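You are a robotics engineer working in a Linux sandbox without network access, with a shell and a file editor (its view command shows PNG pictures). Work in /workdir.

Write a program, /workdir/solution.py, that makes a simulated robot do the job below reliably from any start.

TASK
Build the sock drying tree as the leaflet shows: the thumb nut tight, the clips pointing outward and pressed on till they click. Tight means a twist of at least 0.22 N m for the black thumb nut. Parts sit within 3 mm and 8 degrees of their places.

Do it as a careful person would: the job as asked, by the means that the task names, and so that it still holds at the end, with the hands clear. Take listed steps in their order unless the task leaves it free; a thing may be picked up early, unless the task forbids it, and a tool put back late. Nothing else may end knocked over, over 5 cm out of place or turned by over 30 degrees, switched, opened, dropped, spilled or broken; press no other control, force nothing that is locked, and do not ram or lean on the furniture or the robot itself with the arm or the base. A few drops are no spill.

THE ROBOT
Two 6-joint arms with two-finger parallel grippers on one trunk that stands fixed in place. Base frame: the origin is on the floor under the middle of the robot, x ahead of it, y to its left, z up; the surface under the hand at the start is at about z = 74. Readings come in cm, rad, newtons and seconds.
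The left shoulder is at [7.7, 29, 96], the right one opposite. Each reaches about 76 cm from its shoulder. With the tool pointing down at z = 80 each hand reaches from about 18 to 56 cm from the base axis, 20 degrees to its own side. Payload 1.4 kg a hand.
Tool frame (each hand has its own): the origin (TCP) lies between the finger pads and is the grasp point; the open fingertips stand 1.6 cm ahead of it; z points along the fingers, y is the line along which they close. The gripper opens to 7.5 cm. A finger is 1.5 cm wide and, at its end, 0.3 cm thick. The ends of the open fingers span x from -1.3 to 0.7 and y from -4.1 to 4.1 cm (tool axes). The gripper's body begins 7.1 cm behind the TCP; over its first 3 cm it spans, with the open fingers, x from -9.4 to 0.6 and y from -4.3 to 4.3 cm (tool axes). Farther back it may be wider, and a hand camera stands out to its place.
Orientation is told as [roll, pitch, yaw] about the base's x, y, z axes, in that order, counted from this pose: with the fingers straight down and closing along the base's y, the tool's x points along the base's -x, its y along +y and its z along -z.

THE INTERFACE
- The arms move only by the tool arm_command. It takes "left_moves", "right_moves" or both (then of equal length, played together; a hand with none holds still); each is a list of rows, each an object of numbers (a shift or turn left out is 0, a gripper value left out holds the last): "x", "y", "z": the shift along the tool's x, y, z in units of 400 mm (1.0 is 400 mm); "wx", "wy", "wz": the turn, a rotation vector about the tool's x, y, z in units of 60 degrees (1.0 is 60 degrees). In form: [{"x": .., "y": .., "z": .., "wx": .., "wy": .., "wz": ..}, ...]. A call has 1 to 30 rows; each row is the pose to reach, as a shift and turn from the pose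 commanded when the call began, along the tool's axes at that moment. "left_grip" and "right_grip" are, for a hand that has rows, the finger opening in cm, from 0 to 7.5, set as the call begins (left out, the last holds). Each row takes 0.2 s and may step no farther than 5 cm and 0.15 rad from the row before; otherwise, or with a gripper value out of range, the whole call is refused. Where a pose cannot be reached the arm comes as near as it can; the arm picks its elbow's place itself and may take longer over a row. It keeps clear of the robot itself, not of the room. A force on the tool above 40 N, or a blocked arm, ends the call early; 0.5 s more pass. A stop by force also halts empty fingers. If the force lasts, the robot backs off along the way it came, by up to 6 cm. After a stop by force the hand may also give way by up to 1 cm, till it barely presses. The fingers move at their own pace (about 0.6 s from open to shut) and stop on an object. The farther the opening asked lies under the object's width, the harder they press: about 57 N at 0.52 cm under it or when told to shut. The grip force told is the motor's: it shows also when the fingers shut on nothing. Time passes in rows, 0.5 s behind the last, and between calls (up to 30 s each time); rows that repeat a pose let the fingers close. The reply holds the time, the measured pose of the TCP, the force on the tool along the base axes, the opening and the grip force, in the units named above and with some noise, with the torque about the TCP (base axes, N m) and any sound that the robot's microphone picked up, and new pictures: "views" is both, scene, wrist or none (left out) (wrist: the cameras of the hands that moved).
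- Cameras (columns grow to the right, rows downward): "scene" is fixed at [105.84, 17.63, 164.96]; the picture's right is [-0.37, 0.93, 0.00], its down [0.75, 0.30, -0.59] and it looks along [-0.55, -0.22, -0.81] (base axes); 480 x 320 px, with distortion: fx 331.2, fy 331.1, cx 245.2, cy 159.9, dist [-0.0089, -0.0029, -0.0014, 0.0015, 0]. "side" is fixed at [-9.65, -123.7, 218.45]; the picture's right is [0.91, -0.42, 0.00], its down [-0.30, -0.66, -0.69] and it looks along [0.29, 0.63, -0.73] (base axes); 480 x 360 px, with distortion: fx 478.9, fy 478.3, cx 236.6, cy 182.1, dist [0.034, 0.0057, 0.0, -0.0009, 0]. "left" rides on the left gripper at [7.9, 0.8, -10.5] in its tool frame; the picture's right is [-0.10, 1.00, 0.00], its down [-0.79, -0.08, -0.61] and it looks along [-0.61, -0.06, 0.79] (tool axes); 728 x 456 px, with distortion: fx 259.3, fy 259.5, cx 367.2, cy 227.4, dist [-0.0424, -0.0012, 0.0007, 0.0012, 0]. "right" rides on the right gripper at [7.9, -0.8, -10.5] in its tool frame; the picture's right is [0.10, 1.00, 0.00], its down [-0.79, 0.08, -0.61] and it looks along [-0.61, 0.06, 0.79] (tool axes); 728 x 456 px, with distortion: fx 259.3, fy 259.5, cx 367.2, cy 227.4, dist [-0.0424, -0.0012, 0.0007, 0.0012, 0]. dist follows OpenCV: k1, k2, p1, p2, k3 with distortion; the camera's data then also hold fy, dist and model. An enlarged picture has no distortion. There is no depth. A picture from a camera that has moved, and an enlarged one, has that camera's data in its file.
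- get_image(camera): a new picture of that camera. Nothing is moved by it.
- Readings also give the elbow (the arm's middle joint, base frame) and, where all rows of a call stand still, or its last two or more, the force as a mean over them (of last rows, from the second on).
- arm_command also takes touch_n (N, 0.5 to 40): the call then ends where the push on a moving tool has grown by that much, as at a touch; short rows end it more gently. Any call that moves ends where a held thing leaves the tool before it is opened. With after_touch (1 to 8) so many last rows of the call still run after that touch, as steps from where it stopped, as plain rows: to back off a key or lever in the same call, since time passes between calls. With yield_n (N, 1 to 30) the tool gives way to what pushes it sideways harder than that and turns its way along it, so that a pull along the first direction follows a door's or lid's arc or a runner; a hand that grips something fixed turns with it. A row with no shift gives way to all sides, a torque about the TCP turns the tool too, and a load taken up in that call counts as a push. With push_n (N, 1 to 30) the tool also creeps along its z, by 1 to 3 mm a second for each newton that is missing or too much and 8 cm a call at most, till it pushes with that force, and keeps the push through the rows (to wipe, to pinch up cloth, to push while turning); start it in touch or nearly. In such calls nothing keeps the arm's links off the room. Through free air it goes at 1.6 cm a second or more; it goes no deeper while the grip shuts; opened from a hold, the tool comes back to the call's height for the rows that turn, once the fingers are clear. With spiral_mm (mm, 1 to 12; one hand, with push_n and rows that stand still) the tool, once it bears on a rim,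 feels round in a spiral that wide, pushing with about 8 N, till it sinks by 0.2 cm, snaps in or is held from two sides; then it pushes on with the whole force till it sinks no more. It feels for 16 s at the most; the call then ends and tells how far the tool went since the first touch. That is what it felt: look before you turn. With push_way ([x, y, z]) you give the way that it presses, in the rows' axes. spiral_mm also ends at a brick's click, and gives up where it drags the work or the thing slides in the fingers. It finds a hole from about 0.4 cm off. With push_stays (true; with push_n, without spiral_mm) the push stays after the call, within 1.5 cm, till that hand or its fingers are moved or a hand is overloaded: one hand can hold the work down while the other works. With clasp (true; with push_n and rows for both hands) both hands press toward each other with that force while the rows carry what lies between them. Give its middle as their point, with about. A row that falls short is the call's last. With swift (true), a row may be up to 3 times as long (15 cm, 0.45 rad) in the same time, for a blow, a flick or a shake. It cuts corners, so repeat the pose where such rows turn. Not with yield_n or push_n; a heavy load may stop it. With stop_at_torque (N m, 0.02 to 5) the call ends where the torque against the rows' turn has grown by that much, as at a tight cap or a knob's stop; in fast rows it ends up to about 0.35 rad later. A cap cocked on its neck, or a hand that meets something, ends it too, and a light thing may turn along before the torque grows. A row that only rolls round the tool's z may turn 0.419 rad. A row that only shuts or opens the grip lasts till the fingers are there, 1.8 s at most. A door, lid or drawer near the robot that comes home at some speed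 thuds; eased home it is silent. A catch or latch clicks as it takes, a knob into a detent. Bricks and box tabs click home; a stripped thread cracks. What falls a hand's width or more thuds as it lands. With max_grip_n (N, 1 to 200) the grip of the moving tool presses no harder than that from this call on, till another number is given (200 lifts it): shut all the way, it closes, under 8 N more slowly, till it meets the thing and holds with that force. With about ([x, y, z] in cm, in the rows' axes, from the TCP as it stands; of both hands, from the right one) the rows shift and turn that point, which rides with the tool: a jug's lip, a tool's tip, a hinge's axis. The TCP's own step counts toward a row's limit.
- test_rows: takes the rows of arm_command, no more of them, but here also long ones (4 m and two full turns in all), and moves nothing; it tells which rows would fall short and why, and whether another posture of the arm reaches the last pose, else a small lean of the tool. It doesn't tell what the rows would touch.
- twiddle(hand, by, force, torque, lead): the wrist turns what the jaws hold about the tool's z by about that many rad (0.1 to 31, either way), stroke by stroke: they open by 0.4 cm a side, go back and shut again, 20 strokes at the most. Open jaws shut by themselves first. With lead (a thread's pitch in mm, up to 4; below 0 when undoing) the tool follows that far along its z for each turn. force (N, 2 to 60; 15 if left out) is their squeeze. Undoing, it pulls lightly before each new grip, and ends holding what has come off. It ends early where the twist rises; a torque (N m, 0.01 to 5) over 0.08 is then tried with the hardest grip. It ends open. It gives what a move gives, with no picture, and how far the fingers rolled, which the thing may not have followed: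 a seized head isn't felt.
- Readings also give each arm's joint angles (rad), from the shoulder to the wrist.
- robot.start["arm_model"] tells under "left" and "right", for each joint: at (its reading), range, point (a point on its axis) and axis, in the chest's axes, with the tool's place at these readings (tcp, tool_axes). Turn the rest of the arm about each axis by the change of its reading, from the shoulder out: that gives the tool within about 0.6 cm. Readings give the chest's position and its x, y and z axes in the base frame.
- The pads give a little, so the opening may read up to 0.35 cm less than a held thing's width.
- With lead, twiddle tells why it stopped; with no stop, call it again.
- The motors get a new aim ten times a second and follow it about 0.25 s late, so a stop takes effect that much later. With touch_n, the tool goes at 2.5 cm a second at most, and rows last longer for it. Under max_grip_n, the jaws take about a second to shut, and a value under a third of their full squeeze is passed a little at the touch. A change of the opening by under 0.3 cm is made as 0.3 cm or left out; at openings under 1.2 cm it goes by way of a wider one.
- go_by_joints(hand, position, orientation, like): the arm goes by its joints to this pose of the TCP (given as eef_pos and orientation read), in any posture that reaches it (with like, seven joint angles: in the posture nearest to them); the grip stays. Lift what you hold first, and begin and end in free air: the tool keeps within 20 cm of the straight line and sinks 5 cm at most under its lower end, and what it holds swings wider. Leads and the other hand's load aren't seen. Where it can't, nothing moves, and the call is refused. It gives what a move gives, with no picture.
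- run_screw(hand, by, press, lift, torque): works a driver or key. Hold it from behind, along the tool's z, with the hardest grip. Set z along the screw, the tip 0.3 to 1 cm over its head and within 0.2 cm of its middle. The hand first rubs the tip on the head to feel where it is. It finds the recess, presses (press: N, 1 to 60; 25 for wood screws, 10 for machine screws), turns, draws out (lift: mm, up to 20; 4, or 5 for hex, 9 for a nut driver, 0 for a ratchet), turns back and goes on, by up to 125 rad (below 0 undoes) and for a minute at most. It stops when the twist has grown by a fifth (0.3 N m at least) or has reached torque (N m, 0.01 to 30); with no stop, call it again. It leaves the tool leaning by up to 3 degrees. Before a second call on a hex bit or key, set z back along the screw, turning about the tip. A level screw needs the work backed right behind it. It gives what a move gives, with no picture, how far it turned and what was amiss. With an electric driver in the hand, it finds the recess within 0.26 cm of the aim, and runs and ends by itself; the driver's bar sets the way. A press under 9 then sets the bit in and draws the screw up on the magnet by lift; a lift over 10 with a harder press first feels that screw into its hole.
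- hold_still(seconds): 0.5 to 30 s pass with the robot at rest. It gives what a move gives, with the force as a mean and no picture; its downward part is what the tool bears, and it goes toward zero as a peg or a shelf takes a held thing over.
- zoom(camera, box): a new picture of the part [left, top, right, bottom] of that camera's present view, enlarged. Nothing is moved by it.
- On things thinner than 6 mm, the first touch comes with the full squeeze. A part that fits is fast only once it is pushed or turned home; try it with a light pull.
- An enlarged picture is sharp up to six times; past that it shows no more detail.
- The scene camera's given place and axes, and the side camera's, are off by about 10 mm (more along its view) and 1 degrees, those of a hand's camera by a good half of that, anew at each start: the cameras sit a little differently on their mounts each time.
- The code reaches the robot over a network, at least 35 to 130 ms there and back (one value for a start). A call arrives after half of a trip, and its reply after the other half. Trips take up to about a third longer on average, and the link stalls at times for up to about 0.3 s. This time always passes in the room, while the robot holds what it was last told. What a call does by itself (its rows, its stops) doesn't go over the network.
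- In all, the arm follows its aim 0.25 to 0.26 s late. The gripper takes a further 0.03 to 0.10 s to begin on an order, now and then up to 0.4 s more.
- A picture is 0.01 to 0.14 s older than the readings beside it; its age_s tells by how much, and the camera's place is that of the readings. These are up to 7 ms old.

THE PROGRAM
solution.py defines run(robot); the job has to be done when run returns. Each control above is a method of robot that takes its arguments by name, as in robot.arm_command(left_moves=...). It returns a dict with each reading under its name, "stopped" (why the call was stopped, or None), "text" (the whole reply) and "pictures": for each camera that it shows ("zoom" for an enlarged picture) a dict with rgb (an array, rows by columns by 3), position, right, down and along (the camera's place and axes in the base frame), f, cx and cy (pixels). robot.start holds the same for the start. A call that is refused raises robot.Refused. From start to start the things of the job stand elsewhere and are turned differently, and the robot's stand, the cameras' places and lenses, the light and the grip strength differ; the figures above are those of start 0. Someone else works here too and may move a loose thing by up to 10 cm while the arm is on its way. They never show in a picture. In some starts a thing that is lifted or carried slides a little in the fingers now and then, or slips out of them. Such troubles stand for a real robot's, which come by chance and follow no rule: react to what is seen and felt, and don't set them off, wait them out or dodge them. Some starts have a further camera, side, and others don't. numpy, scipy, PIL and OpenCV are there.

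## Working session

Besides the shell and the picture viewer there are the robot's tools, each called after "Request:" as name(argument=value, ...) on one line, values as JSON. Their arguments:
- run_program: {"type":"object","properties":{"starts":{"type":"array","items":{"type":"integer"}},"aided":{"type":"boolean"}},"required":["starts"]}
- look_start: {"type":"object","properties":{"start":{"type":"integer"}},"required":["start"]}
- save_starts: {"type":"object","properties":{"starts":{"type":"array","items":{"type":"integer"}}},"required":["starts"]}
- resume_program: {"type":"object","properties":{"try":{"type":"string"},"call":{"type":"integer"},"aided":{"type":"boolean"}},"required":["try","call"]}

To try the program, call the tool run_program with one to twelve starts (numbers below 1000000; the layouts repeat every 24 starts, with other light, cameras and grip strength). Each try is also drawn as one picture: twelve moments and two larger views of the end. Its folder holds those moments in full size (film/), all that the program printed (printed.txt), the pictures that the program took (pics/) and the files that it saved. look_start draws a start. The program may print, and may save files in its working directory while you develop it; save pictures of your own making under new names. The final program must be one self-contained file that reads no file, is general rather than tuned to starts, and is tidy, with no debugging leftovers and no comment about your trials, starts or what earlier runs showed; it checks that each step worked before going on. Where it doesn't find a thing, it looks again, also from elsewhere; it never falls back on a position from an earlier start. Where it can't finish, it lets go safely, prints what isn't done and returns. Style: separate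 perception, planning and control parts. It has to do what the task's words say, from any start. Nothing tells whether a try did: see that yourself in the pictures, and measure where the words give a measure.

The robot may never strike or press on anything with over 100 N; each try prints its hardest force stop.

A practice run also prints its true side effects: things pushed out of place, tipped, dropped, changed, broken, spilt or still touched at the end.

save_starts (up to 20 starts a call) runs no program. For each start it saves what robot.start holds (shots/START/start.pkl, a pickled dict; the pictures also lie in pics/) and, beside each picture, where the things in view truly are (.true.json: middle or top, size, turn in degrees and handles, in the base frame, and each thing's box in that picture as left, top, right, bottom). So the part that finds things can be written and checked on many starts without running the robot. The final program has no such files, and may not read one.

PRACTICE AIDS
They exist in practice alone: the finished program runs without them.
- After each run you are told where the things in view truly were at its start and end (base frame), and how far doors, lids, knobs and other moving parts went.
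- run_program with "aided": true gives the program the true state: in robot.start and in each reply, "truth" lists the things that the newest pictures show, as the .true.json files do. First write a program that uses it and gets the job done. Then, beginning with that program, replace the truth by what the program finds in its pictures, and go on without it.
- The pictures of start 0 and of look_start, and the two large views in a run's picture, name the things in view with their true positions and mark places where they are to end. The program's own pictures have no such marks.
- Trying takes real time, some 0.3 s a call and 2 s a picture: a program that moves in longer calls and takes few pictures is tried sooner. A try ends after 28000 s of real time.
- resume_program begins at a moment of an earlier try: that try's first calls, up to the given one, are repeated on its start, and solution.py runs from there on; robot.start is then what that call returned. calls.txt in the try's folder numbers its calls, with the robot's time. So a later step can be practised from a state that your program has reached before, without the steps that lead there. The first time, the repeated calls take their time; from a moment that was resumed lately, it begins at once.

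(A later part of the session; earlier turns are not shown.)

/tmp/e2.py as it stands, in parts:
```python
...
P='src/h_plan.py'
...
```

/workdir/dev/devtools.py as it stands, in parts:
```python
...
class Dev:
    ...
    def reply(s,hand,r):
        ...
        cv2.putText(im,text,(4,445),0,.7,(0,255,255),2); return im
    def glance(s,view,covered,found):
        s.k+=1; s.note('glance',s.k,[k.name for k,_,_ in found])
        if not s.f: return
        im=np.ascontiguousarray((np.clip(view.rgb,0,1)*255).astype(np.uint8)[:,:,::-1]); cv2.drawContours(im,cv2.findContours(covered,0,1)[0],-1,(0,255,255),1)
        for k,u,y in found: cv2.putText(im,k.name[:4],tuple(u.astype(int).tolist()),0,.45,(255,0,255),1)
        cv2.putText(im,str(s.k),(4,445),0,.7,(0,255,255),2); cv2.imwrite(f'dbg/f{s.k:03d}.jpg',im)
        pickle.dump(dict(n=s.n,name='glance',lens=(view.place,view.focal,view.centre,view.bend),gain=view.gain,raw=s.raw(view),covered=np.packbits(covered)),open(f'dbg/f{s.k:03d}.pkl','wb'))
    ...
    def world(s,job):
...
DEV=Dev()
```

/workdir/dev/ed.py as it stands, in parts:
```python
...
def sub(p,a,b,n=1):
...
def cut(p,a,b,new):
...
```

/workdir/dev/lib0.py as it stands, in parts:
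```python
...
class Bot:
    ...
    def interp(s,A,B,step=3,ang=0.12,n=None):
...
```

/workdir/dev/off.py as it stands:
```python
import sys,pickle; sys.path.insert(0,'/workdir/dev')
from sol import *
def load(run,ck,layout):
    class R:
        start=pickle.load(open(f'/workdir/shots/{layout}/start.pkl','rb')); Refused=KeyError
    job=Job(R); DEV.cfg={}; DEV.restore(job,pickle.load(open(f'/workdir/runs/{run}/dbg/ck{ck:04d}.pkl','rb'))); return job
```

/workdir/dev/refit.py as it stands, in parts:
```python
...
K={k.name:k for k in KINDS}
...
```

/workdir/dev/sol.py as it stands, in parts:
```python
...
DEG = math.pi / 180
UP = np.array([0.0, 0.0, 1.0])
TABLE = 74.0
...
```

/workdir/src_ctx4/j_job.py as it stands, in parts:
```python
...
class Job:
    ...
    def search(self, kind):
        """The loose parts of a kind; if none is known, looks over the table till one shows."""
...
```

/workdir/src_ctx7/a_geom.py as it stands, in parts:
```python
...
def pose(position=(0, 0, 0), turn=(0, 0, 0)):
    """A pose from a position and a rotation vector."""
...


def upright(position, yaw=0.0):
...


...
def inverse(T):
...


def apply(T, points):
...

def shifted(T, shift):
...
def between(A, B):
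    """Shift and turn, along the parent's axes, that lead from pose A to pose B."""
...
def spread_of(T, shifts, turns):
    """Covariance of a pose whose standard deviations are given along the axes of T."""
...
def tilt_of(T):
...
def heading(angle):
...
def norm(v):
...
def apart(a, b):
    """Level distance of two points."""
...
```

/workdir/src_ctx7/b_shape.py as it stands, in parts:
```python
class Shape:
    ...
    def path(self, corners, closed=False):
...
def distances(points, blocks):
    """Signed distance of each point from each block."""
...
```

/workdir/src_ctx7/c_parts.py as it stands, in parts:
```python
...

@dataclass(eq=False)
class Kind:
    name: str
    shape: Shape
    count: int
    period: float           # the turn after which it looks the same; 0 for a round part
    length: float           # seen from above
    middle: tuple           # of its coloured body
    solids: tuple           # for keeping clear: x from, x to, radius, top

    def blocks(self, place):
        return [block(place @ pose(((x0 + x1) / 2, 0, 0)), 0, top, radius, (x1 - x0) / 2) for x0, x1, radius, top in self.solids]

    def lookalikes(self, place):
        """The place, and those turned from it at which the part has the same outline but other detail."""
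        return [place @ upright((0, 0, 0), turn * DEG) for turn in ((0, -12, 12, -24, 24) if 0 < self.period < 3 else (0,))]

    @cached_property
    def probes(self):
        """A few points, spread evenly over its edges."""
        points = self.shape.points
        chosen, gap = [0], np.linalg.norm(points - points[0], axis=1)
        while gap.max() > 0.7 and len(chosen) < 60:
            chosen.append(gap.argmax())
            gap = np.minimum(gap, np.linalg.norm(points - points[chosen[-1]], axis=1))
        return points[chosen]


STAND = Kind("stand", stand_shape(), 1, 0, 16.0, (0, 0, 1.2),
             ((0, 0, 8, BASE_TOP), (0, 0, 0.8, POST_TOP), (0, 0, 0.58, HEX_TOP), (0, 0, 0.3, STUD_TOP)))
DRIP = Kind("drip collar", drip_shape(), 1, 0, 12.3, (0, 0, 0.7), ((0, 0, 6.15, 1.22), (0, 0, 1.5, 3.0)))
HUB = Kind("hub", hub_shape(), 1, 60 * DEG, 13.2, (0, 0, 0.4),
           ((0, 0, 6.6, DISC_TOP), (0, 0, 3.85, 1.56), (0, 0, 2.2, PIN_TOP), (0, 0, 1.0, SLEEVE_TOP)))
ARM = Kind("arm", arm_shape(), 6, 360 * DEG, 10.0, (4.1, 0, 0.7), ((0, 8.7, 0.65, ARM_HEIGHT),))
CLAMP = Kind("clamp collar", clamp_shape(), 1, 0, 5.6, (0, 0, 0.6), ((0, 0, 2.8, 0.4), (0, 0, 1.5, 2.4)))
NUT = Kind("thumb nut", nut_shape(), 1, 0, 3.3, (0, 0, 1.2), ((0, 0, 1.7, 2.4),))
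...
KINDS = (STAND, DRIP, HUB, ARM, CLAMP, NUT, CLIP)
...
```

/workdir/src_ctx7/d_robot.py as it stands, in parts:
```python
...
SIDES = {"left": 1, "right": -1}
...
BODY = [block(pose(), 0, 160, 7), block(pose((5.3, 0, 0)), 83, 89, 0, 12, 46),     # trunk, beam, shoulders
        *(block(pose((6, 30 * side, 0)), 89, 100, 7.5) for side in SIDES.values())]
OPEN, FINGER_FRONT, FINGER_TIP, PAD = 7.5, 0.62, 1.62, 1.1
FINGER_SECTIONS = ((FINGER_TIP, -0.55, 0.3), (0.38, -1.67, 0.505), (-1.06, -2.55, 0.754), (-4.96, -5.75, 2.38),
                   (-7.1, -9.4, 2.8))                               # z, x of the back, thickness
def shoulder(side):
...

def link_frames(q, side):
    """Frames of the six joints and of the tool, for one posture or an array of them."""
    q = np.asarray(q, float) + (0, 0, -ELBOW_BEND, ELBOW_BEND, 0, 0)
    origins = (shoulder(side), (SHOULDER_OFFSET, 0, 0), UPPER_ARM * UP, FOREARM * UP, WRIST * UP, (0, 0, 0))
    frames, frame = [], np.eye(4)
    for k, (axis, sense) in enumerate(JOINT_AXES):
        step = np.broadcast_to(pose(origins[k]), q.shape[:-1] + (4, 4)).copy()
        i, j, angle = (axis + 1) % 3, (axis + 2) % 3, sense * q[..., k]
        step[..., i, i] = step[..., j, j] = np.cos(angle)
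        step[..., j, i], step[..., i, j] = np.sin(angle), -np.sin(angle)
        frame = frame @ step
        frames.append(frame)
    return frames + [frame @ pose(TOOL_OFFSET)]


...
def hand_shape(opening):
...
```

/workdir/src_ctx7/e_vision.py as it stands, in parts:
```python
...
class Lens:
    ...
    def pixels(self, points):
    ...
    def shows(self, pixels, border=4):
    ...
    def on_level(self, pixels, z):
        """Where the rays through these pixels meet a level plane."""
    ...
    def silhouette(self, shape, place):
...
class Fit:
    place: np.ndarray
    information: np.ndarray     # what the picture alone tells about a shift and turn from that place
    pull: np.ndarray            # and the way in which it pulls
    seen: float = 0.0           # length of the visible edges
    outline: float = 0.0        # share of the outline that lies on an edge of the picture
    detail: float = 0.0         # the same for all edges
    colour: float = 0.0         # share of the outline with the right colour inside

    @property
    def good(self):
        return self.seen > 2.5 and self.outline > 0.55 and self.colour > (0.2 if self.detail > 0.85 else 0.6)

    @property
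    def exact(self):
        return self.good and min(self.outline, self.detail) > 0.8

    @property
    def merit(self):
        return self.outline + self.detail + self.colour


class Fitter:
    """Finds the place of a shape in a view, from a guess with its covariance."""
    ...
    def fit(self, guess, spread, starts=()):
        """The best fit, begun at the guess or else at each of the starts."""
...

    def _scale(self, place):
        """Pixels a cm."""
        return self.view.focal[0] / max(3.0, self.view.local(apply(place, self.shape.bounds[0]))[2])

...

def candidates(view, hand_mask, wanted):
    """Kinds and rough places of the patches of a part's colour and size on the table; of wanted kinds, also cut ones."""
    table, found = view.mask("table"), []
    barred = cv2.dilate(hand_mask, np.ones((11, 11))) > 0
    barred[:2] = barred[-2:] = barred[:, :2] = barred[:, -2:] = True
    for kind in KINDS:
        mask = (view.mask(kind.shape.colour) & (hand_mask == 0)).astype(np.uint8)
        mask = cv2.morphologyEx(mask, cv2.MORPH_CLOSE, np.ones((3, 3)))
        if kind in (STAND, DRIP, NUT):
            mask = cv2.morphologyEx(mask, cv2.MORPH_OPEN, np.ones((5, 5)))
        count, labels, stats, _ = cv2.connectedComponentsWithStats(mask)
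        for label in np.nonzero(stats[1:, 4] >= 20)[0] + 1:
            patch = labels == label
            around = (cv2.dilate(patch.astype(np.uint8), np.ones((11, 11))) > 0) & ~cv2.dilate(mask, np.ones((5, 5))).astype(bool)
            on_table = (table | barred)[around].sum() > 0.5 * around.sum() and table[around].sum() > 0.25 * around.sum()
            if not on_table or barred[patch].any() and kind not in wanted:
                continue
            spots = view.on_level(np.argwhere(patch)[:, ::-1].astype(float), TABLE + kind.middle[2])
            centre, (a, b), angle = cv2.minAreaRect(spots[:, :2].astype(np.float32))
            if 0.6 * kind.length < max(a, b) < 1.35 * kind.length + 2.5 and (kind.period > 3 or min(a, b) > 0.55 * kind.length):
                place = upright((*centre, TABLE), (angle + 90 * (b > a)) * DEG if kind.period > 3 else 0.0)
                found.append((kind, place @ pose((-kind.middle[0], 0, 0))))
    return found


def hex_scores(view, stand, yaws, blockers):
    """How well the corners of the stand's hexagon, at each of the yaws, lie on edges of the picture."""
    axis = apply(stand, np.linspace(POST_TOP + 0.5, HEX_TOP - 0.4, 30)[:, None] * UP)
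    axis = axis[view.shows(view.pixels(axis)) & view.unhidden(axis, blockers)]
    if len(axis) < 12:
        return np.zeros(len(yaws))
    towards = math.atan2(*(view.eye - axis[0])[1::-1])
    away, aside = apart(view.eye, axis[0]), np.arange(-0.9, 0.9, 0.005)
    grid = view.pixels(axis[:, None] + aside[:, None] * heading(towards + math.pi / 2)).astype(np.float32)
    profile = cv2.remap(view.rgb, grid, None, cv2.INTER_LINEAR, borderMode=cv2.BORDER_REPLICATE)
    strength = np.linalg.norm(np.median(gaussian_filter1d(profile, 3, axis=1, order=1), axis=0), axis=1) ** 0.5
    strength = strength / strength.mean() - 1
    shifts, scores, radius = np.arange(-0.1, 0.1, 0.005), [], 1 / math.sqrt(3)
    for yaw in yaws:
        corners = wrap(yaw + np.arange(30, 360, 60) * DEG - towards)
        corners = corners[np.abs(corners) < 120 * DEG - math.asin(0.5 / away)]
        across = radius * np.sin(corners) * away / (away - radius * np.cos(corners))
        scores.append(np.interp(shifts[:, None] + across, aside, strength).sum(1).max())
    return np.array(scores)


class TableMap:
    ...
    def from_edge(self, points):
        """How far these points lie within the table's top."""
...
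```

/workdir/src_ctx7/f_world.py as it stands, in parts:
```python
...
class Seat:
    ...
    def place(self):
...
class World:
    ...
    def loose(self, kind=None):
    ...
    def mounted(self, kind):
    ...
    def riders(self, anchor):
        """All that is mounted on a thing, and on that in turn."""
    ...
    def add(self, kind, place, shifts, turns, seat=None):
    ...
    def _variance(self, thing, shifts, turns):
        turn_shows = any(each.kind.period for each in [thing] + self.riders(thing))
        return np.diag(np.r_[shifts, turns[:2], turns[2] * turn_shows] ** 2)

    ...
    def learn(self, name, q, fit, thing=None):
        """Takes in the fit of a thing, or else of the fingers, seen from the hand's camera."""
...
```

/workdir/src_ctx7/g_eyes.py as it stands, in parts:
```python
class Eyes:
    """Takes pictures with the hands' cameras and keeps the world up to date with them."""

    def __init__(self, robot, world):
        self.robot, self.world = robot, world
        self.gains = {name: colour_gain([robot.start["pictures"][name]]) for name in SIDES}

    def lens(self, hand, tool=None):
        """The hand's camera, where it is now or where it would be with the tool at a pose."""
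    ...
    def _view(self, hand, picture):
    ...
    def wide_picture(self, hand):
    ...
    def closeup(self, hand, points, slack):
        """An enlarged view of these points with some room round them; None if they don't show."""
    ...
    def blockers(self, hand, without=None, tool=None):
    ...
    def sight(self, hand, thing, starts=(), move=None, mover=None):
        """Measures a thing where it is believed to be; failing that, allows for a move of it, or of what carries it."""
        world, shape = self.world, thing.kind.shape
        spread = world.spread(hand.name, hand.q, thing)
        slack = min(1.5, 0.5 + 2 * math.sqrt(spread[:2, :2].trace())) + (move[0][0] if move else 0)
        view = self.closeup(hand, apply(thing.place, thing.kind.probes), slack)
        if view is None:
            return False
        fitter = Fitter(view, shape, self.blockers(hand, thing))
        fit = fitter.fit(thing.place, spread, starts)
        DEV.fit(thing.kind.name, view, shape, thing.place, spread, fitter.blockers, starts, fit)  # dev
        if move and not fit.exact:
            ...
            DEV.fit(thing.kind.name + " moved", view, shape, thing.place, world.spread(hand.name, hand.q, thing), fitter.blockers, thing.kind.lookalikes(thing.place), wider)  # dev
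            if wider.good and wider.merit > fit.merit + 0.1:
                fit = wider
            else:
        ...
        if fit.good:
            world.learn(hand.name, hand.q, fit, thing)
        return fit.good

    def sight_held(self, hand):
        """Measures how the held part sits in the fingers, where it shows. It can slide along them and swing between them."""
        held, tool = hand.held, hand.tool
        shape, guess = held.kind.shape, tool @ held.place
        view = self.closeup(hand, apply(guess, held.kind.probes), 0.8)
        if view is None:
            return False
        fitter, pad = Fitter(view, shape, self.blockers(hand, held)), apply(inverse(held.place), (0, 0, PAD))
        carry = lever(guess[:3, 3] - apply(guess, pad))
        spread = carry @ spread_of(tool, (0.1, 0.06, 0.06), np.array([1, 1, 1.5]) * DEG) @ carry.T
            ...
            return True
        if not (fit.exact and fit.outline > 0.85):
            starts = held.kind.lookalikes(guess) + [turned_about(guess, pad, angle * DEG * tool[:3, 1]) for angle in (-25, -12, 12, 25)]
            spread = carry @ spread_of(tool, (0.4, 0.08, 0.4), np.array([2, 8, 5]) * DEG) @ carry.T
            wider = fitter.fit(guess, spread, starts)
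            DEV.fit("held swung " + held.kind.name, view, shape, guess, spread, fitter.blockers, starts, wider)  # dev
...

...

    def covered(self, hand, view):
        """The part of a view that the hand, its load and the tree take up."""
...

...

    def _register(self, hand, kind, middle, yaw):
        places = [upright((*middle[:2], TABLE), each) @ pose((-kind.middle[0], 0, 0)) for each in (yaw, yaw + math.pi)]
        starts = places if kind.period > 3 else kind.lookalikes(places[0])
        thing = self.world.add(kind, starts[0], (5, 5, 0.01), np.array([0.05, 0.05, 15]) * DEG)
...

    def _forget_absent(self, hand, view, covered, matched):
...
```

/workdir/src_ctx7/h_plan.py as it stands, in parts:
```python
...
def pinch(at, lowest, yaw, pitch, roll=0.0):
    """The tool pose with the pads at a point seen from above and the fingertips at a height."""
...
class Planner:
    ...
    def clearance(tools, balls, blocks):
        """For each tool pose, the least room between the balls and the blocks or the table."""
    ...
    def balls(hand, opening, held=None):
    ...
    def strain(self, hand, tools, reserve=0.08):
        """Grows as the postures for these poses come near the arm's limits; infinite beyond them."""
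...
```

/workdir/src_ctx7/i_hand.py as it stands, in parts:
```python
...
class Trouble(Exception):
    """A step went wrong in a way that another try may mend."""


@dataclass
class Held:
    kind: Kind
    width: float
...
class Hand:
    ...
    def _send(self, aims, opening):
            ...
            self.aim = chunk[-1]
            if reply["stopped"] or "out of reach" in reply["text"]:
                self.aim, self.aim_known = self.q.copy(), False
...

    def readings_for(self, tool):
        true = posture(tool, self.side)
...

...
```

View /workdir/v.png

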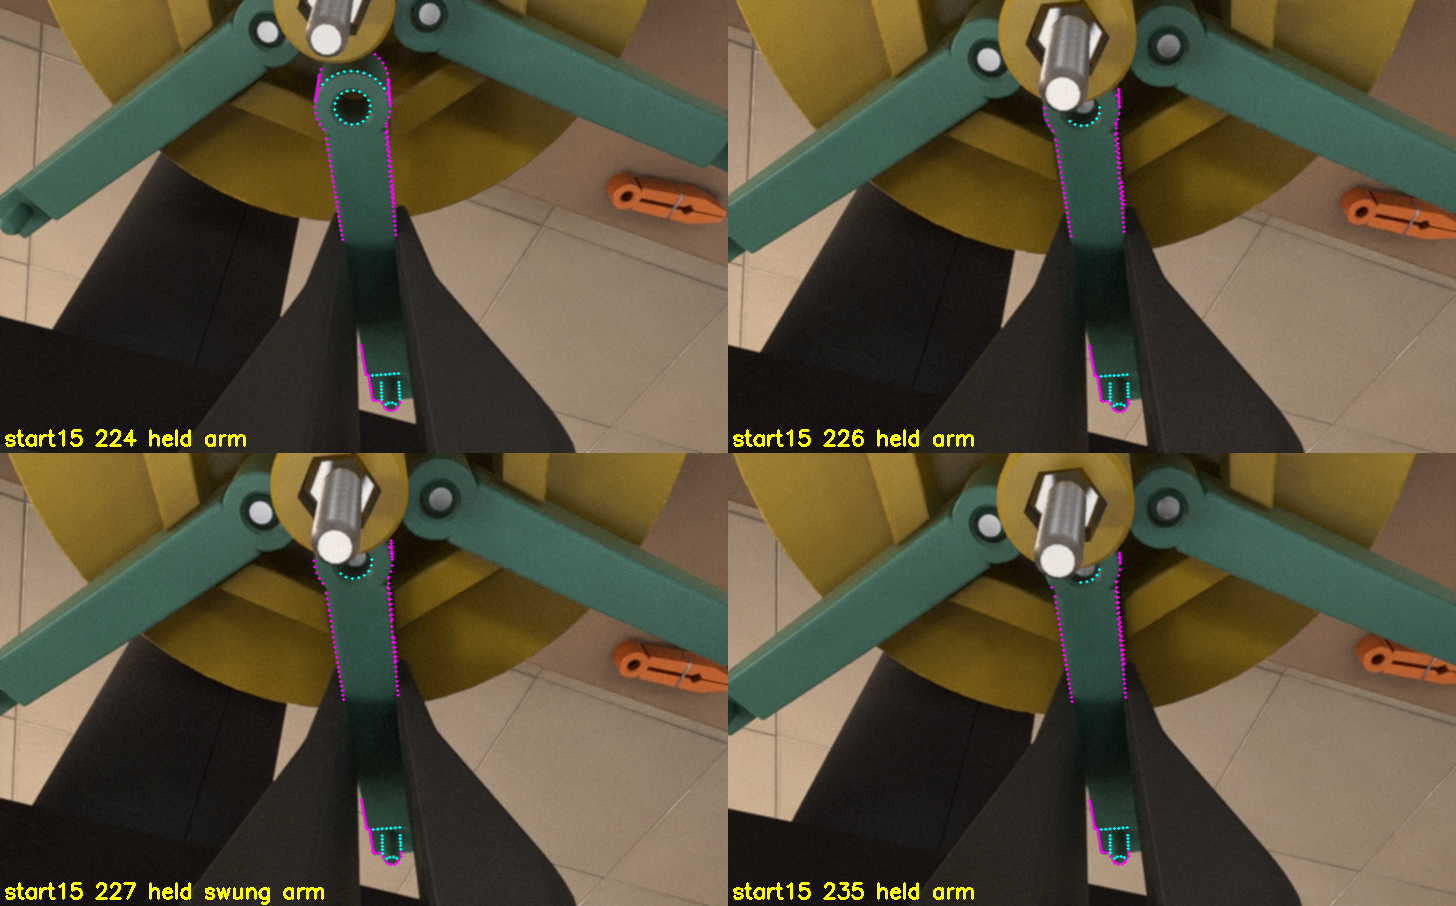

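```bash
cd /workdir && cat > /tmp/c.py <<'E'
import sys; sys.path.insert(0,'/workdir/dev')
from off import *
job=load('028_start22',456,22); P=job.planner; hand=job.hands[0]
job.world.errors['left'][:6]=0
def reach(tool,opening,reserve=0.08,yaw=90):
    r=np.arange(58,75,0.1)
    places=np.array([upright((6+x,30,TABLE),yaw*DEG)@pose((-4.1,0,0)) for x in r])
    ok=np.isfinite(P.strain(hand,places@tool,reserve))&np.isfinite(P.strain(hand,shifted(places@tool,3.5*UP),reserve))
    c=P.clearance((places@tool)[:1],P.balls(hand,opening),BODY)[0]
    return (r[ok].max() if ok.any() else 0),c
def pen(tool,opening):
    sh=hand_shape(opening); pts=[]
    for z in np.arange(1.62,-2,-.2):
        zz,back,th=np.array(FINGER_SECTIONS[::-1]).T
        for x in (FINGER_FRONT,np.interp(z,zz,back)):
            for s in(1,-1): pts.append((x,s*opening/2,z))
    return distances(apply(tool,pts),ARM.blocks(np.eye(4))).min()
for x in (0.3,1.6,4.1):
  for skew in (40,55,70):
    for pitch,low in ((40,.25),(45,.25),(50,.25),(50,.5),(55,.8)):
        op=3+skew/25
        best=max((reach(pinch((x,0),low,f+s*skew*DEG,pitch*DEG),op)+(pen(pinch((x,0),low,f+s*skew*DEG,pitch*DEG),op),pen(pinch((x,0),low,f+s*skew*DEG,pitch*DEG),7.5)) for f in(0,math.pi) for s in(1,-1)))
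        print(x,skew,pitch,low,np.round(best,2))
E
python3 /tmp/c.py
```

```text
0.3 40 40 0.25 [61.3   0.4   0.36  1.33]
0.3 40 45 0.25 [62.7   0.4   0.28  1.21]
0.3 40 50 0.25 [64.    0.4   0.19  1.07]
0.3 40 50 0.5 [64.    0.65  0.34  1.22]
0.3 40 55 0.8 [65.2  -0.29  0.45  1.27]
0.3 55 40 0.25 [63.6   0.4  -0.01  0.49]
0.3 55 45 0.25 [65.3   0.4  -0.03  0.39]
0.3 55 50 0.25 [66.9   0.4  -0.12  0.28]
0.3 55 50 0.5 [66.9   0.65 -0.    0.45]
0.3 55 55 0.8 [68.4  -0.29  0.13  0.56]
0.3 70 40 0.25 [65.    0.4  -0.38 -0.22]
0.3 70 45 0.25 [66.9   0.4  -0.39 -0.23]
0.3 70 50 0.25 [68.7   0.4  -0.38 -0.25]
0.3 70 50 0.5 [68.7   0.65 -0.26 -0.13]
0.3 70 55 0.8 [70.3  -0.29 -0.14 -0.03]
1.6 40 40 0.25 [61.2   0.4   0.36  1.33]
1.6 40 45 0.25 [62.5   0.4   0.28  1.21]
1.6 40 50 0.25 [63.8   0.4   0.19  1.07]
1.6 40 50 0.5 [63.7   0.65  0.34  1.22]
1.6 40 55 0.8 [65.   -0.29  0.45  1.27]
1.6 55 40 0.25 [63.5   0.4  -0.01  0.49]
1.6 55 45 0.25 [65.2   0.4  -0.03  0.39]
1.6 55 50 0.25 [66.8   0.4  -0.12  0.28]
1.6 55 50 0.5 [66.8   0.65 -0.    0.45]
1.6 55 55 0.8 [68.2  -0.29  0.13  0.56]
1.6 70 40 0.25 [65.    0.4  -0.38 -0.22]
1.6 70 45 0.25 [66.9   0.4  -0.39 -0.23]
1.6 70 50 0.25 [68.7   0.4  -0.38 -0.25]
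1.6 70 50 0.5 [68.7   0.65 -0.26 -0.13]
1.6 70 55 0.8 [70.2  -0.29 -0.14 -0.03]
4.1 40 40 0.25 [60.8   0.4   0.36  1.33]
4.1 40 45 0.25 [62.    0.4   0.28  1.21]
4.1 40 50 0.25 [63.2   0.4   0.19  1.07]
4.1 40 50 0.5 [63.2   0.65  0.34  1.22]
4.1 40 55 0.8 [64.4  -0.29  0.45  1.27]
4.1 55 40 0.25 [63.3   0.4  -0.01  0.49]
4.1 55 45 0.25 [64.9   0.4  -0.03  0.39]
4.1 55 50 0.25 [66.5   0.4  -0.12  0.28]
4.1 55 50 0.5 [66.5   0.65 -0.    0.45]
4.1 55 55 0.8 [67.9  -0.29  0.13  0.56]
4.1 70 40 0.25 [64.9   0.4  -0.38 -0.22]
4.1 70 45 0.25 [66.8   0.4  -0.39 -0.23]
4.1 70 50 0.25 [68.5   0.4  -0.38 -0.25]
4.1 70 50 0.5 [68.5   0.65 -0.26 -0.13]
4.1 70 55 0.8 [70.1  -0.29 -0.14 -0.03]
```

```bash
cd /workdir && cat dev/ed.py dev/fake_extra.py dev/mont.py; cat > /tmp/d.py <<'E'
import sys,time; sys.path.insert(0,'/workdir/dev')
from refit import *
from mont import mont
d=load('/workdir/runs/028_start16',362); F=Fitter(d['view'],d['shape'],d['blockers']); g=d['guess']; ims=[]
for dx in (-1.2,-.6,0,.6,1.2):
    f=F.fit(g,d['spread'],[g@pose((dx,0,0))]); print(dx,round(f.seen,1),round(f.outline,2),round(f.detail,2),round(f.colour,2),between(np.eye(4),inverse(g)@f.place)*[1,1,1,57,57,57])
# held fits: across-view displacement between narrow and wide
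import glob,re
for log in sorted(glob.glob('/workdir/runs/028*/dbg/log.txt')):
    run=log[:-12]; L=[l for l in open(log) if ' fit ' in l]
    for a,b in zip(L,L[1:]):
        if 'swung' in b:
            m=lambda l:[float(x) for x in re.search(r'seen (\S+) out (\S+) det (\S+) col (\S+)',l).groups()]
            A,B=m(a),m(b)
            if 'OK' in b and sum(B[1:])>sum(A[1:])+.1:
                k=int(b.split()[2]); da,db=load(run,k-1),load(run,k); kind=K[db['name'][11:]]; v=da['view']
                px=v.pixels(apply(da['place'],kind.probes)); sh_=v.shows(px)
                dp=np.linalg.norm(px-v.pixels(apply(db['place'],kind.probes)),axis=1)[sh_].mean()/Fitter(v,kind.shape,[])._scale(da['place'])
                print(run[-8:],k,kind.name,A,B,'across %.2f'%dp,'3d',np.round(between(da['place'],db['place'])*[1,1,1,57,57,57],1))
E
python3 /tmp/d.py
```

```text
import os; os.chdir('/workdir')
def sub(p,a,b,n=1):
    s=open(p).read(); assert a in s,(p,a); open(p,'w').write(s.replace(a,b) if n==0 else s.replace(a,b,n))
def cut(p,a,b,new):
    s=open(p).read(); i=s.index(a); j=s.index(b,i+1) if b else len(s); open(p,'w').write(s[:i]+new+s[j:])
#!/usr/bin/env python3
# usage: mont.py cols width files...
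import sys, cv2, numpy as np, os
def mont(files, cols, w, out='/workdir/v.png'):
    ims=[]
    for f in files:
        im=cv2.imread(f) if isinstance(f,str) else f
        im=cv2.resize(im,(w,int(im.shape[0]*w/im.shape[1])),interpolation=cv2.INTER_AREA if w<im.shape[1] else cv2.INTER_CUBIC)
        if isinstance(f,str): cv2.putText(im,os.path.basename(f)[:-4],(3,14),0,0.5,(0,255,255),1)
        ims.append(im)
    h=max(i.shape[0] for i in ims); rows=-(-len(ims)//cols)
    M=np.zeros((rows*h,cols*w,3),np.uint8)
    for k,i in enumerate(ims): M[k//cols*h:k//cols*h+i.shape[0],k%cols*w:k%cols*w+w]=i
    cv2.imwrite(out,M)
if __name__=='__main__': mont(sys.argv[3:],int(sys.argv[1]),int(sys.argv[2]))
-1.2 16.3 0.68 0.72 0.62 [ 0.76 -0.    0.17  0.95 -4.84  0.24]
-0.6 16.6 0.75 0.73 0.62 [ 0.84 -0.    0.14  1.03 -5.06  0.31]
0 16.0 0.76 0.7 0.62 [ 0.9   0.    0.11  0.99 -4.62  0.45]
0.6 14.9 0.75 0.68 0.62 [ 0.93  0.    0.09  0.83 -3.71  0.51]
1.2 12.5 0.89 0.89 0.71 [0.91 0.   0.02 1.21 3.73 0.16]
_start13 148 hub [117.0, 0.42, 0.39, 0.47] [119.1, 0.93, 0.95, 1.0] across 0.44 3d [ 0.  -0.  -0.7  0.1  1.5 -0.1]
_start13 262 thumb nut [13.4, 1.0, 0.79, 0.71] [13.4, 1.0, 1.0, 0.93] across 0.07 3d [ 0.6  0.1 -0.1  0.4 -2.  -0.2]
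_start14 138 drip collar [67.4, 0.54, 0.49, 0.78] [64.8, 0.96, 0.92, 0.92] across 0.58 3d [ 0.   0.1  0.7  6.9 -2.2  0.4]
_start14 241 arm [30.2, 0.81, 0.84, 1.0] [29.5, 0.87, 0.89, 1.0] across 0.05 3d [ 0.1 -0.  -0.   0.7 -2.1  0.1]
_start14 259 arm [26.4, 0.83, 0.78, 1.0] [28.7, 0.95, 0.84, 1.0] across 0.07 3d [-0.  -0.1  0.  -3.1  0.8 -0.2]
_start15 102 arm [27.7, 0.84, 0.74, 0.99] [29.2, 0.95, 0.91, 0.97] across 0.15 3d [-0.9 -0.1  0.2  1.3  0.5  0.1]
_start15 190 arm [28.7, 0.82, 0.82, 0.99] [28.9, 0.95, 0.92, 0.99] across 0.05 3d [-0.2  0.   0.1 -1.   2.3 -0.1]
_start15 227 arm [16.7, 0.81, 0.78, 0.99] [16.9, 0.96, 0.91, 0.99] across 0.04 3d [ 0.2  0.1  0.5  1.4 -1.3  0. ]
_start15 261 arm [16.4, 0.84, 0.85, 1.0] [16.4, 0.97, 0.94, 0.99] across 0.04 3d [ 0.2  0.1  0.4  1.4 -1.2  0. ]
_start15 395 clip [12.7, 0.72, 0.7, 0.93] [13.0, 0.89, 0.86, 0.98] across 0.04 3d [ 0.3  0.5 -0.2  0.8 -0.8  0.3]
_start15 419 clip [19.4, 0.61, 0.5, 0.48] [16.2, 1.0, 0.98, 0.94] across 0.15 3d [ 1.   0.6 -0.3  0.4  0.7 -1. ]
_start16 132 hub [116.1, 0.26, 0.29, 0.43] [120.3, 0.97, 0.96, 1.0] across 0.69 3d [ 0.  -0.  -1.1  0.1 -0.9 -0.7]
_start16 362 clip [13.1, 0.47, 0.43, 0.25] [8.4, 0.88, 0.7, 0.82] across 0.66 3d [ 0.5 -0.1  0.1  7.5 20.7 -1. ]
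_start18 91 arm [11.4, 0.93, 0.6, 0.98] [10.6, 1.0, 1.0, 0.97] across 0.09 3d [-0.1 -1.2  0.1 -1.8 -2.   0.5]
_start21 95 clip [17.0, 0.69, 0.65, 0.76] [14.9, 0.99, 0.99, 0.96] across 0.14 3d [-0.2 -0.2  0.   1.8 -1.5 -0.1]
8_start4 167 arm [20.2, 0.85, 0.88, 1.0] [20.3, 0.96, 0.95, 1.0] across 0.02 3d [-0.  -0.1  0.2 -0.6  0.5 -0. ]
8_start4 382 clip [15.5, 0.85, 0.91, 0.9] [15.1, 0.99, 0.99, 0.92] across 0.03 3d [ 0.  -0.  -0.2 -1.6 -2.1 -0.1]
8_start8 199 arm [16.7, 0.83, 0.84, 0.99] [17.0, 0.99, 0.96, 1.0] across 0.04 3d [ 0.2  0.1  0.4  1.8 -0.9 -0. ]
8_start8 210 arm [24.5, 0.83, 0.86, 0.87] [23.9, 0.97, 0.96, 0.88] across 0.03 3d [ 0.1  0.2 -0.4  1.6 -0.2  0.1]
8_start8 241 arm [18.1, 0.84, 0.85, 0.97] [18.6, 0.98, 0.95, 0.98] across 0.03 3d [ 0.2  0.1  0.3  1.3 -0.7  0. ]
```

```bash
cd /workdir && cat > /tmp/e.py <<'E'
import sys; sys.path.insert(0,'/workdir/dev')
from ed import *
# ---- parts
p='src/c_parts.py'
sub(p,'''    def blocks(self, place):''','''    @property
    def slender(self):
        return self.period > 3

    @property
    def height(self):
        return max(solid[3] for solid in self.solids)

    def blocks(self, place):''')
sub(p,'''for turn in ((0, -12, 12, -24, 24) if 0 < self.period < 3 else (0,))]
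''','''for turn in ((0, -12, 12, -24, 24) if 0 < self.period < 3 else (0,))]

    def tumbles(self, middle, yaw):
        """The ways in which it may have come to lie about a middle after a fall."""
        if self.slender:
            turns = [(roll, pitch, yaw / DEG + flip) for roll in range(0, 360, 45) for pitch in (-12, 0, 12) for flip in (0, 180)]
        else:
            tilts = (12, 25) if self.length > 8 else (25, 90, 123)
            turns = [(0, 0, 0), (180, 0, 0)] + [(0, tilt, way) for tilt in tilts for way in range(0, 360, 30)]
        return [pose(middle, turn) @ pose(-np.array(self.middle)) for turn in Rotation.from_euler("xyz", turns, degrees=True).as_rotvec()]
''')
# ---- vision
p='src/e_vision.py'
cut(p,'def candidates(','def hex_scores','''@dataclass
class Patch:
    """A patch of a part's colour, measured as if it lay at a given level."""
    kind: Kind
    pixel: np.ndarray
    length: float           # as shares of the part's length
    width: float
    yaw: float
    whole: bool
    on_table: bool

    def has_size(self, least):
        return least < self.length < 1.35 + 2.5 / self.kind.length and (self.kind.slender or self.width > 0.9 * least)


def patches(view, kind, ignored, level=TABLE):
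    table, found = view.mask("table"), []
    barred = cv2.dilate(ignored, np.ones((11, 11))) > 0
    barred[:2] = barred[-2:] = barred[:, :2] = barred[:, -2:] = True
    mask = cv2.morphologyEx((view.mask(kind.shape.colour) & (ignored == 0)).astype(np.uint8), cv2.MORPH_CLOSE, np.ones((3, 3)))
    if kind in (STAND, DRIP, NUT):
        mask = cv2.morphologyEx(mask, cv2.MORPH_OPEN, np.ones((5, 5)))
    count, labels, stats, _ = cv2.connectedComponentsWithStats(mask)
    for label in np.nonzero(stats[1:, 4] >= 20)[0] + 1:
        patch = labels == label
        around = (cv2.dilate(patch.astype(np.uint8), np.ones((11, 11))) > 0) & ~cv2.dilate(mask, np.ones((5, 5))).astype(bool)
        on_table = (table | barred)[around].sum() > 0.5 * around.sum() and table[around].sum() > 0.25 * around.sum()
        spots = view.on_level(np.argwhere(patch)[:, ::-1].astype(float), level + kind.middle[2])
        centre, (a, b), angle = cv2.minAreaRect(spots[:, :2].astype(np.float32))
        found.append(Patch(kind, view.pixels((*centre, level + kind.middle[2])), max(a, b) / kind.length, min(a, b) / kind.length,
                           (angle + 90 * (b > a)) * DEG * kind.slender, not barred[patch].any(), on_table))
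    return found


''')
sub(p,'''    def _scale(self, place):
        """Pixels a cm."""''','''    def gap(self, a, b):
        """How far apart two places of the shape look."""
        first, second = (self.view.pixels(apply(place, self.shape.points)) for place in (a, b))
        return np.linalg.norm(first - second, axis=1)[self.view.shows(second)].mean() / self._scale(b)

    def _scale(self, place):
        """Pixels a cm."""''')
# ---- world
p='src/f_world.py'
sub(p,'''    @property
    def sits(self):''','''    @property
    def askew(self):
        """Whether it is neither in the tree nor flat on the table."""
        return not self.mounted and self.kind is not STAND and not lies_flat(self.place)

    @property
    def sits(self):''')
sub(p,'''@dataclass(eq=False)
class Thing:''','''def lies_flat(place):
    return tilt_of(place) < 5 * DEG and place[2, 3] < TABLE + 0.9


@dataclass(eq=False)
class Thing:''')
sub(p,'''    @property
    def complete(self):
        """Whether every part of the kit is known."""
        return all(sum(thing.kind is kind for thing in self.things) >= kind.count for kind in KINDS)
''','''    @property
    def missing(self):
        """The kinds of which not every part is known."""
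        return [kind for kind in KINDS if sum(thing.kind is kind for thing in self.things) < kind.count]
''')
sub(p,"turn_shows = any(each.kind.period for each in [thing] + self.riders(thing))","turn_shows = thing.askew or any(each.kind.period for each in [thing] + self.riders(thing))")
# ---- eyes
p='src/g_eyes.py'
sub(p,'''failing that, allows for a move of it, or of what carries it."""''','''failing that, allows for a move of it, or of what carries it.

        Returns the fit if it is good.
        """''')
sub(p,'''        if view is None:
            return False
        fitter = Fitter(view, shape, self.blockers(hand, thing))''','''        if view is None:
            return None
        fitter = Fitter(view, shape, self.blockers(hand, thing))''')
sub(p,'''            world.learn(hand.name, hand.q, fit, thing)
        return fit.good
''','''            world.learn(hand.name, hand.q, fit, thing)
        return fit if fit.good else None

    def examine(self, hand, thing):
        """Measures a loose thing from close by. It is forgotten if it isn't there, and replaced if it lies in another way."""
        fit = self.sight(hand, thing, move=NUDGED)
        if not (fit and fit.exact):
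            other = self._fit_fallen(hand, thing.kind, thing.middle, math.atan2(*thing.place[1::-1, 0]), 1.5, thing)
            if not fit or other and other.merit > fit.merit + 0.2 and not lies_flat(other.place):
                self.world.things.remove(thing)
                self._register_fallen(hand, thing.kind, other)
''')
sub(p,'''for angle in (-25, -12, 12, 25)]
''','''for angle in (-25, -12, 12, 25)]
            starts += [guess @ pose((along, 0, 0)) for along in (-1.1, 1.1) if held.kind.slender]
''')
sub(p,'''            if wider.good and wider.merit > fit.merit + 0.1:
                fit, held.measured''','''            if wider.good and wider.merit > fit.merit + 0.1 and (not fit.good or fitter.gap(fit.place, wider.place) > 0.06):
                fit, held.measured''')
cut(p,'    def covered(','    def _register(','''    def covered(self, hand, view, things):
        """The part of a view that the hand, its load and these things take up."""
        shapes = [(hand_shape(round(hand.width, 2)), hand.tool)] + [(thing.kind.shape, thing.place) for thing in things]
        shapes += [(hand.held.kind.shape, hand.load)] if hand.held else []
        return cv2.dilate(np.max([view.silhouette(shape, place) for shape, place in shapes], 0), np.ones((7, 7)))

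    def glance(self, hand, picture=None, again=0):
        """Brings the loose things in line with a wide view, which it returns: measures new ones, and so many known ones again."""
        view, matched = self._view(hand, picture or self.wide_picture(hand)), []
        covered = self.covered(hand, view, [thing for thing in self.world.things if thing.mounted])
        even_if_cut = {STAND, DRIP, HUB}.intersection(self.world.missing) - {hand.held and hand.held.kind}
        found = [patch for kind in KINDS if len(self.world.mounted(kind)) < kind.count for patch in patches(view, kind, covered)
                 if patch.on_table and patch.has_size(0.6) and (patch.whole or kind in even_if_cut)]
        DEV.glance(view, covered, found)  # dev
        for patch in sorted(found, key=lambda each: (each.kind.count, -each.kind.length)):
            kind, middle = patch.kind, self.lens(hand).on_level(patch.pixel[None], TABLE + patch.kind.middle[2])[0]
            if not within_reach(middle):
                continue
            thing = self._known(hand, kind, middle, patch.yaw, matched)
            if thing is None:
                thing = self._register(hand, kind, middle, patch.yaw)
            elif again > 0 and (kind.count == 1 or thing.sightings < 3):
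                again -= 1
                if not self.sight(hand, thing, [thing.place, shifted(thing.place, (middle - thing.middle) * (1, 1, 0))]):
                    thing = self._register(hand, kind, middle, patch.yaw) or thing
            matched += [thing] if thing else []
        self._forget_absent(hand, view, covered, matched)
        return view

    def search(self, hand):
        """Looks for missing parts on the table, and then on other parts and in the tree."""
        view, world = self.glance(hand), self.world
        floors = [(TABLE + 0.7, lambda point: within_reach(point) and world.table.from_edge(point) > -1)]
        floors += [(hub.place[2, 3] + 1.7, lambda point: apart(point, hub.middle) < 14) for hub in world.mounted(HUB)]
        for kind, (level, bears) in itertools.product(world.missing, floors):
            known = self.covered(hand, view, [thing for thing in world.things if thing.kind is kind])
            for patch in sorted(patches(view, kind, known, level), key=lambda each: abs(each.length - 1.1))[:4]:
                middle = view.on_level(patch.pixel[None], level + kind.middle[2])[0]
                if kind in world.missing and patch.has_size(0.3 if kind.slender else 0.55) and bears(middle):
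                    slack = 1.5 + max(0, 1 - patch.length) * kind.length / 2
                    self._register_fallen(hand, kind, self._fit_fallen(hand, kind, middle, patch.yaw, slack))

    def _fit_fallen(self, hand, kind, middle, yaw, slack, without=None):
        """A convincing fit of a part that lies in any way about a middle, if there is one."""
        starts, spread = kind.tumbles(middle, yaw), spread_of(np.eye(4), *FALLEN)
        view = self.closeup(hand, np.vstack([apply(start, kind.probes) for start in starts]), slack)
        if view is None:
            return None
        fitter = Fitter(view, kind.shape, self.blockers(hand, without))
        fit = Fitter(view, kind.shape, fitter.blockers[:1]).fit(starts[0], spread, starts)
        fit = fitter.fit(fit.place, spread, kind.lookalikes(fit.place))
        DEV.fit("fallen " + kind.name, view, kind.shape, starts[0], spread, fitter.blockers, starts, fit)  # dev
        above_table = apply(fit.place, kind.probes)[:, 2].min() > TABLE - 0.8
        return fit if fit.good and fit.outline + fit.detail > 1.55 and fit.seen > 1.5 * kind.length and above_table else None

    def _register_fallen(self, hand, kind, fit):
        if fit:
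            self.world.learn(hand.name, hand.q, fit, self.world.add(kind, fit.place, *FALLEN))

    def _known(self, hand, kind, middle, yaw, matched):
        lens = self.lens(hand)
        for thing in sorted(self.world.loose(kind), key=lambda each: apart(each.middle, middle)):
            doubt = math.sqrt(self.world.spread(hand.name, hand.q, thing)[:2, :2].trace())
            aligned = not kind.slender or abs(heading(yaw + math.pi / 2) @ thing.place[:3, 0]) < math.sin(25 * DEG)
            seen_at = lens.on_level(lens.pixels([thing.middle]), middle[2])[0]
            if thing not in matched and aligned and apart(seen_at, middle) < 1.5 + 0.08 * kind.length + 2.5 * doubt:
                return thing
        return None

''')
sub(p,"places if kind.period > 3 else","places if kind.slender else")
sub(p,'''class Eyes:''','''NUDGED = ((0.7, 0.7, 0), np.array([0, 0, 8]) * DEG)     # moves that a thing may have made, along and about the base's axes
SHOVED = ((4, 4, 0), np.array([0, 0, 20]) * DEG)
FALLEN = ((2, 2, 1.2), np.array([12, 12, 15]) * DEG)
DRIFTED = ((0.04, 0.04, 0.03), np.array([0.1, 0.1, 0.5]) * DEG)
SETTLED = ((0.08, 0.08, 0.08), np.array([1, 1, 3]) * DEG)
COCKED = ((0.3, 0.3, 0.3), np.array([5, 5, 8]) * DEG)
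LAID = ((0.8, 0.8, 0.01), np.array([0.05, 0.05, 4]) * DEG)


class Eyes:''')
sub('src/d_robot.py','''def link_frames(''','''def within_reach(point):
    return min(apart(point, shoulder(side)) for side in SIDES.values()) < 80


def link_frames(''')
sub('dev/devtools.py',"def glance(s,view,covered,found):\n","def glance(s,view,covered,found):\n        found=[(p.kind,p.pixel,p.yaw) for p in found]\n")
# ---- hand
p='src/i_hand.py'
cut(p,'''            if reply["stopped"] or "out of reach"''','    def readings_for','''            stop = reply["stopped"] or "out of reach" * ("out of reach" in reply["text"])
            if stop:
                self.aim, self.aim_known = self.q.copy(), False
            if self.held and ("left the tool" in stop or self.width < 0.4 * self.held.width - 0.02):
                name, point, self.held = self.held.kind.name, apply(self.load, self.held.kind.middle), None
                raise Trouble(f"the {name} slipped out of the {self.name} hand", point)
            if stop:
                raise Trouble(f"the {self.name} arm was stopped: {stop}")

''')
sub(p,'''    """A step went wrong in a way that another try may mend."""
''','''    """A step went wrong in a way that another try may mend."""

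    def __init__(self, message, lost_near=None):
        super().__init__(message)
        self.lost_near = lost_near
''')
E
python3 /tmp/e.py; grep -n "w [0-9]" runs/028_start16/dbg/log.txt | awk '$2>=117 && $2<=122'; grep -n -A3 '^119\|^ *119' runs/028_start16/calls.txt | cut -c1-400
```

```text
143: 117 ease l [36.49  2.54 75.89] miss [ 0.6  3.6 -5.1  4.4 -1.6 -0.1] F [ 0.1 -0.6 -0.3] T [-0.01  0.06 -0.03] w 3.04
146: 119 ## reply stopped in row 5 (left hand): the held thing left the tool; the commanded pose is now the measured one ['stopped in row 5 (left hand): the held thing left the tool; the commanded pose is now the measured one']
147: 119 ## TROUBLE the left arm was stopped: stopped in row 5 (left hand): the held thing left the tool; the commanded pose is now the measured one ['build', 'set_up_stand', 'take', 'glide', 'follow', '_send']
151: 121 move l [36.31  2.66 78.84] miss [-0.   0.5 -0.9  0.6 -0.  -0. ] F [0.2 0.1 0. ] T [ 0.06  0.03 -0.02] w 0.0
119:119 128.8 s arm_command
120-120 129.8 s arm_command
121-121 130.6 s arm_command
122-122 131.5 s go_by_joints
```

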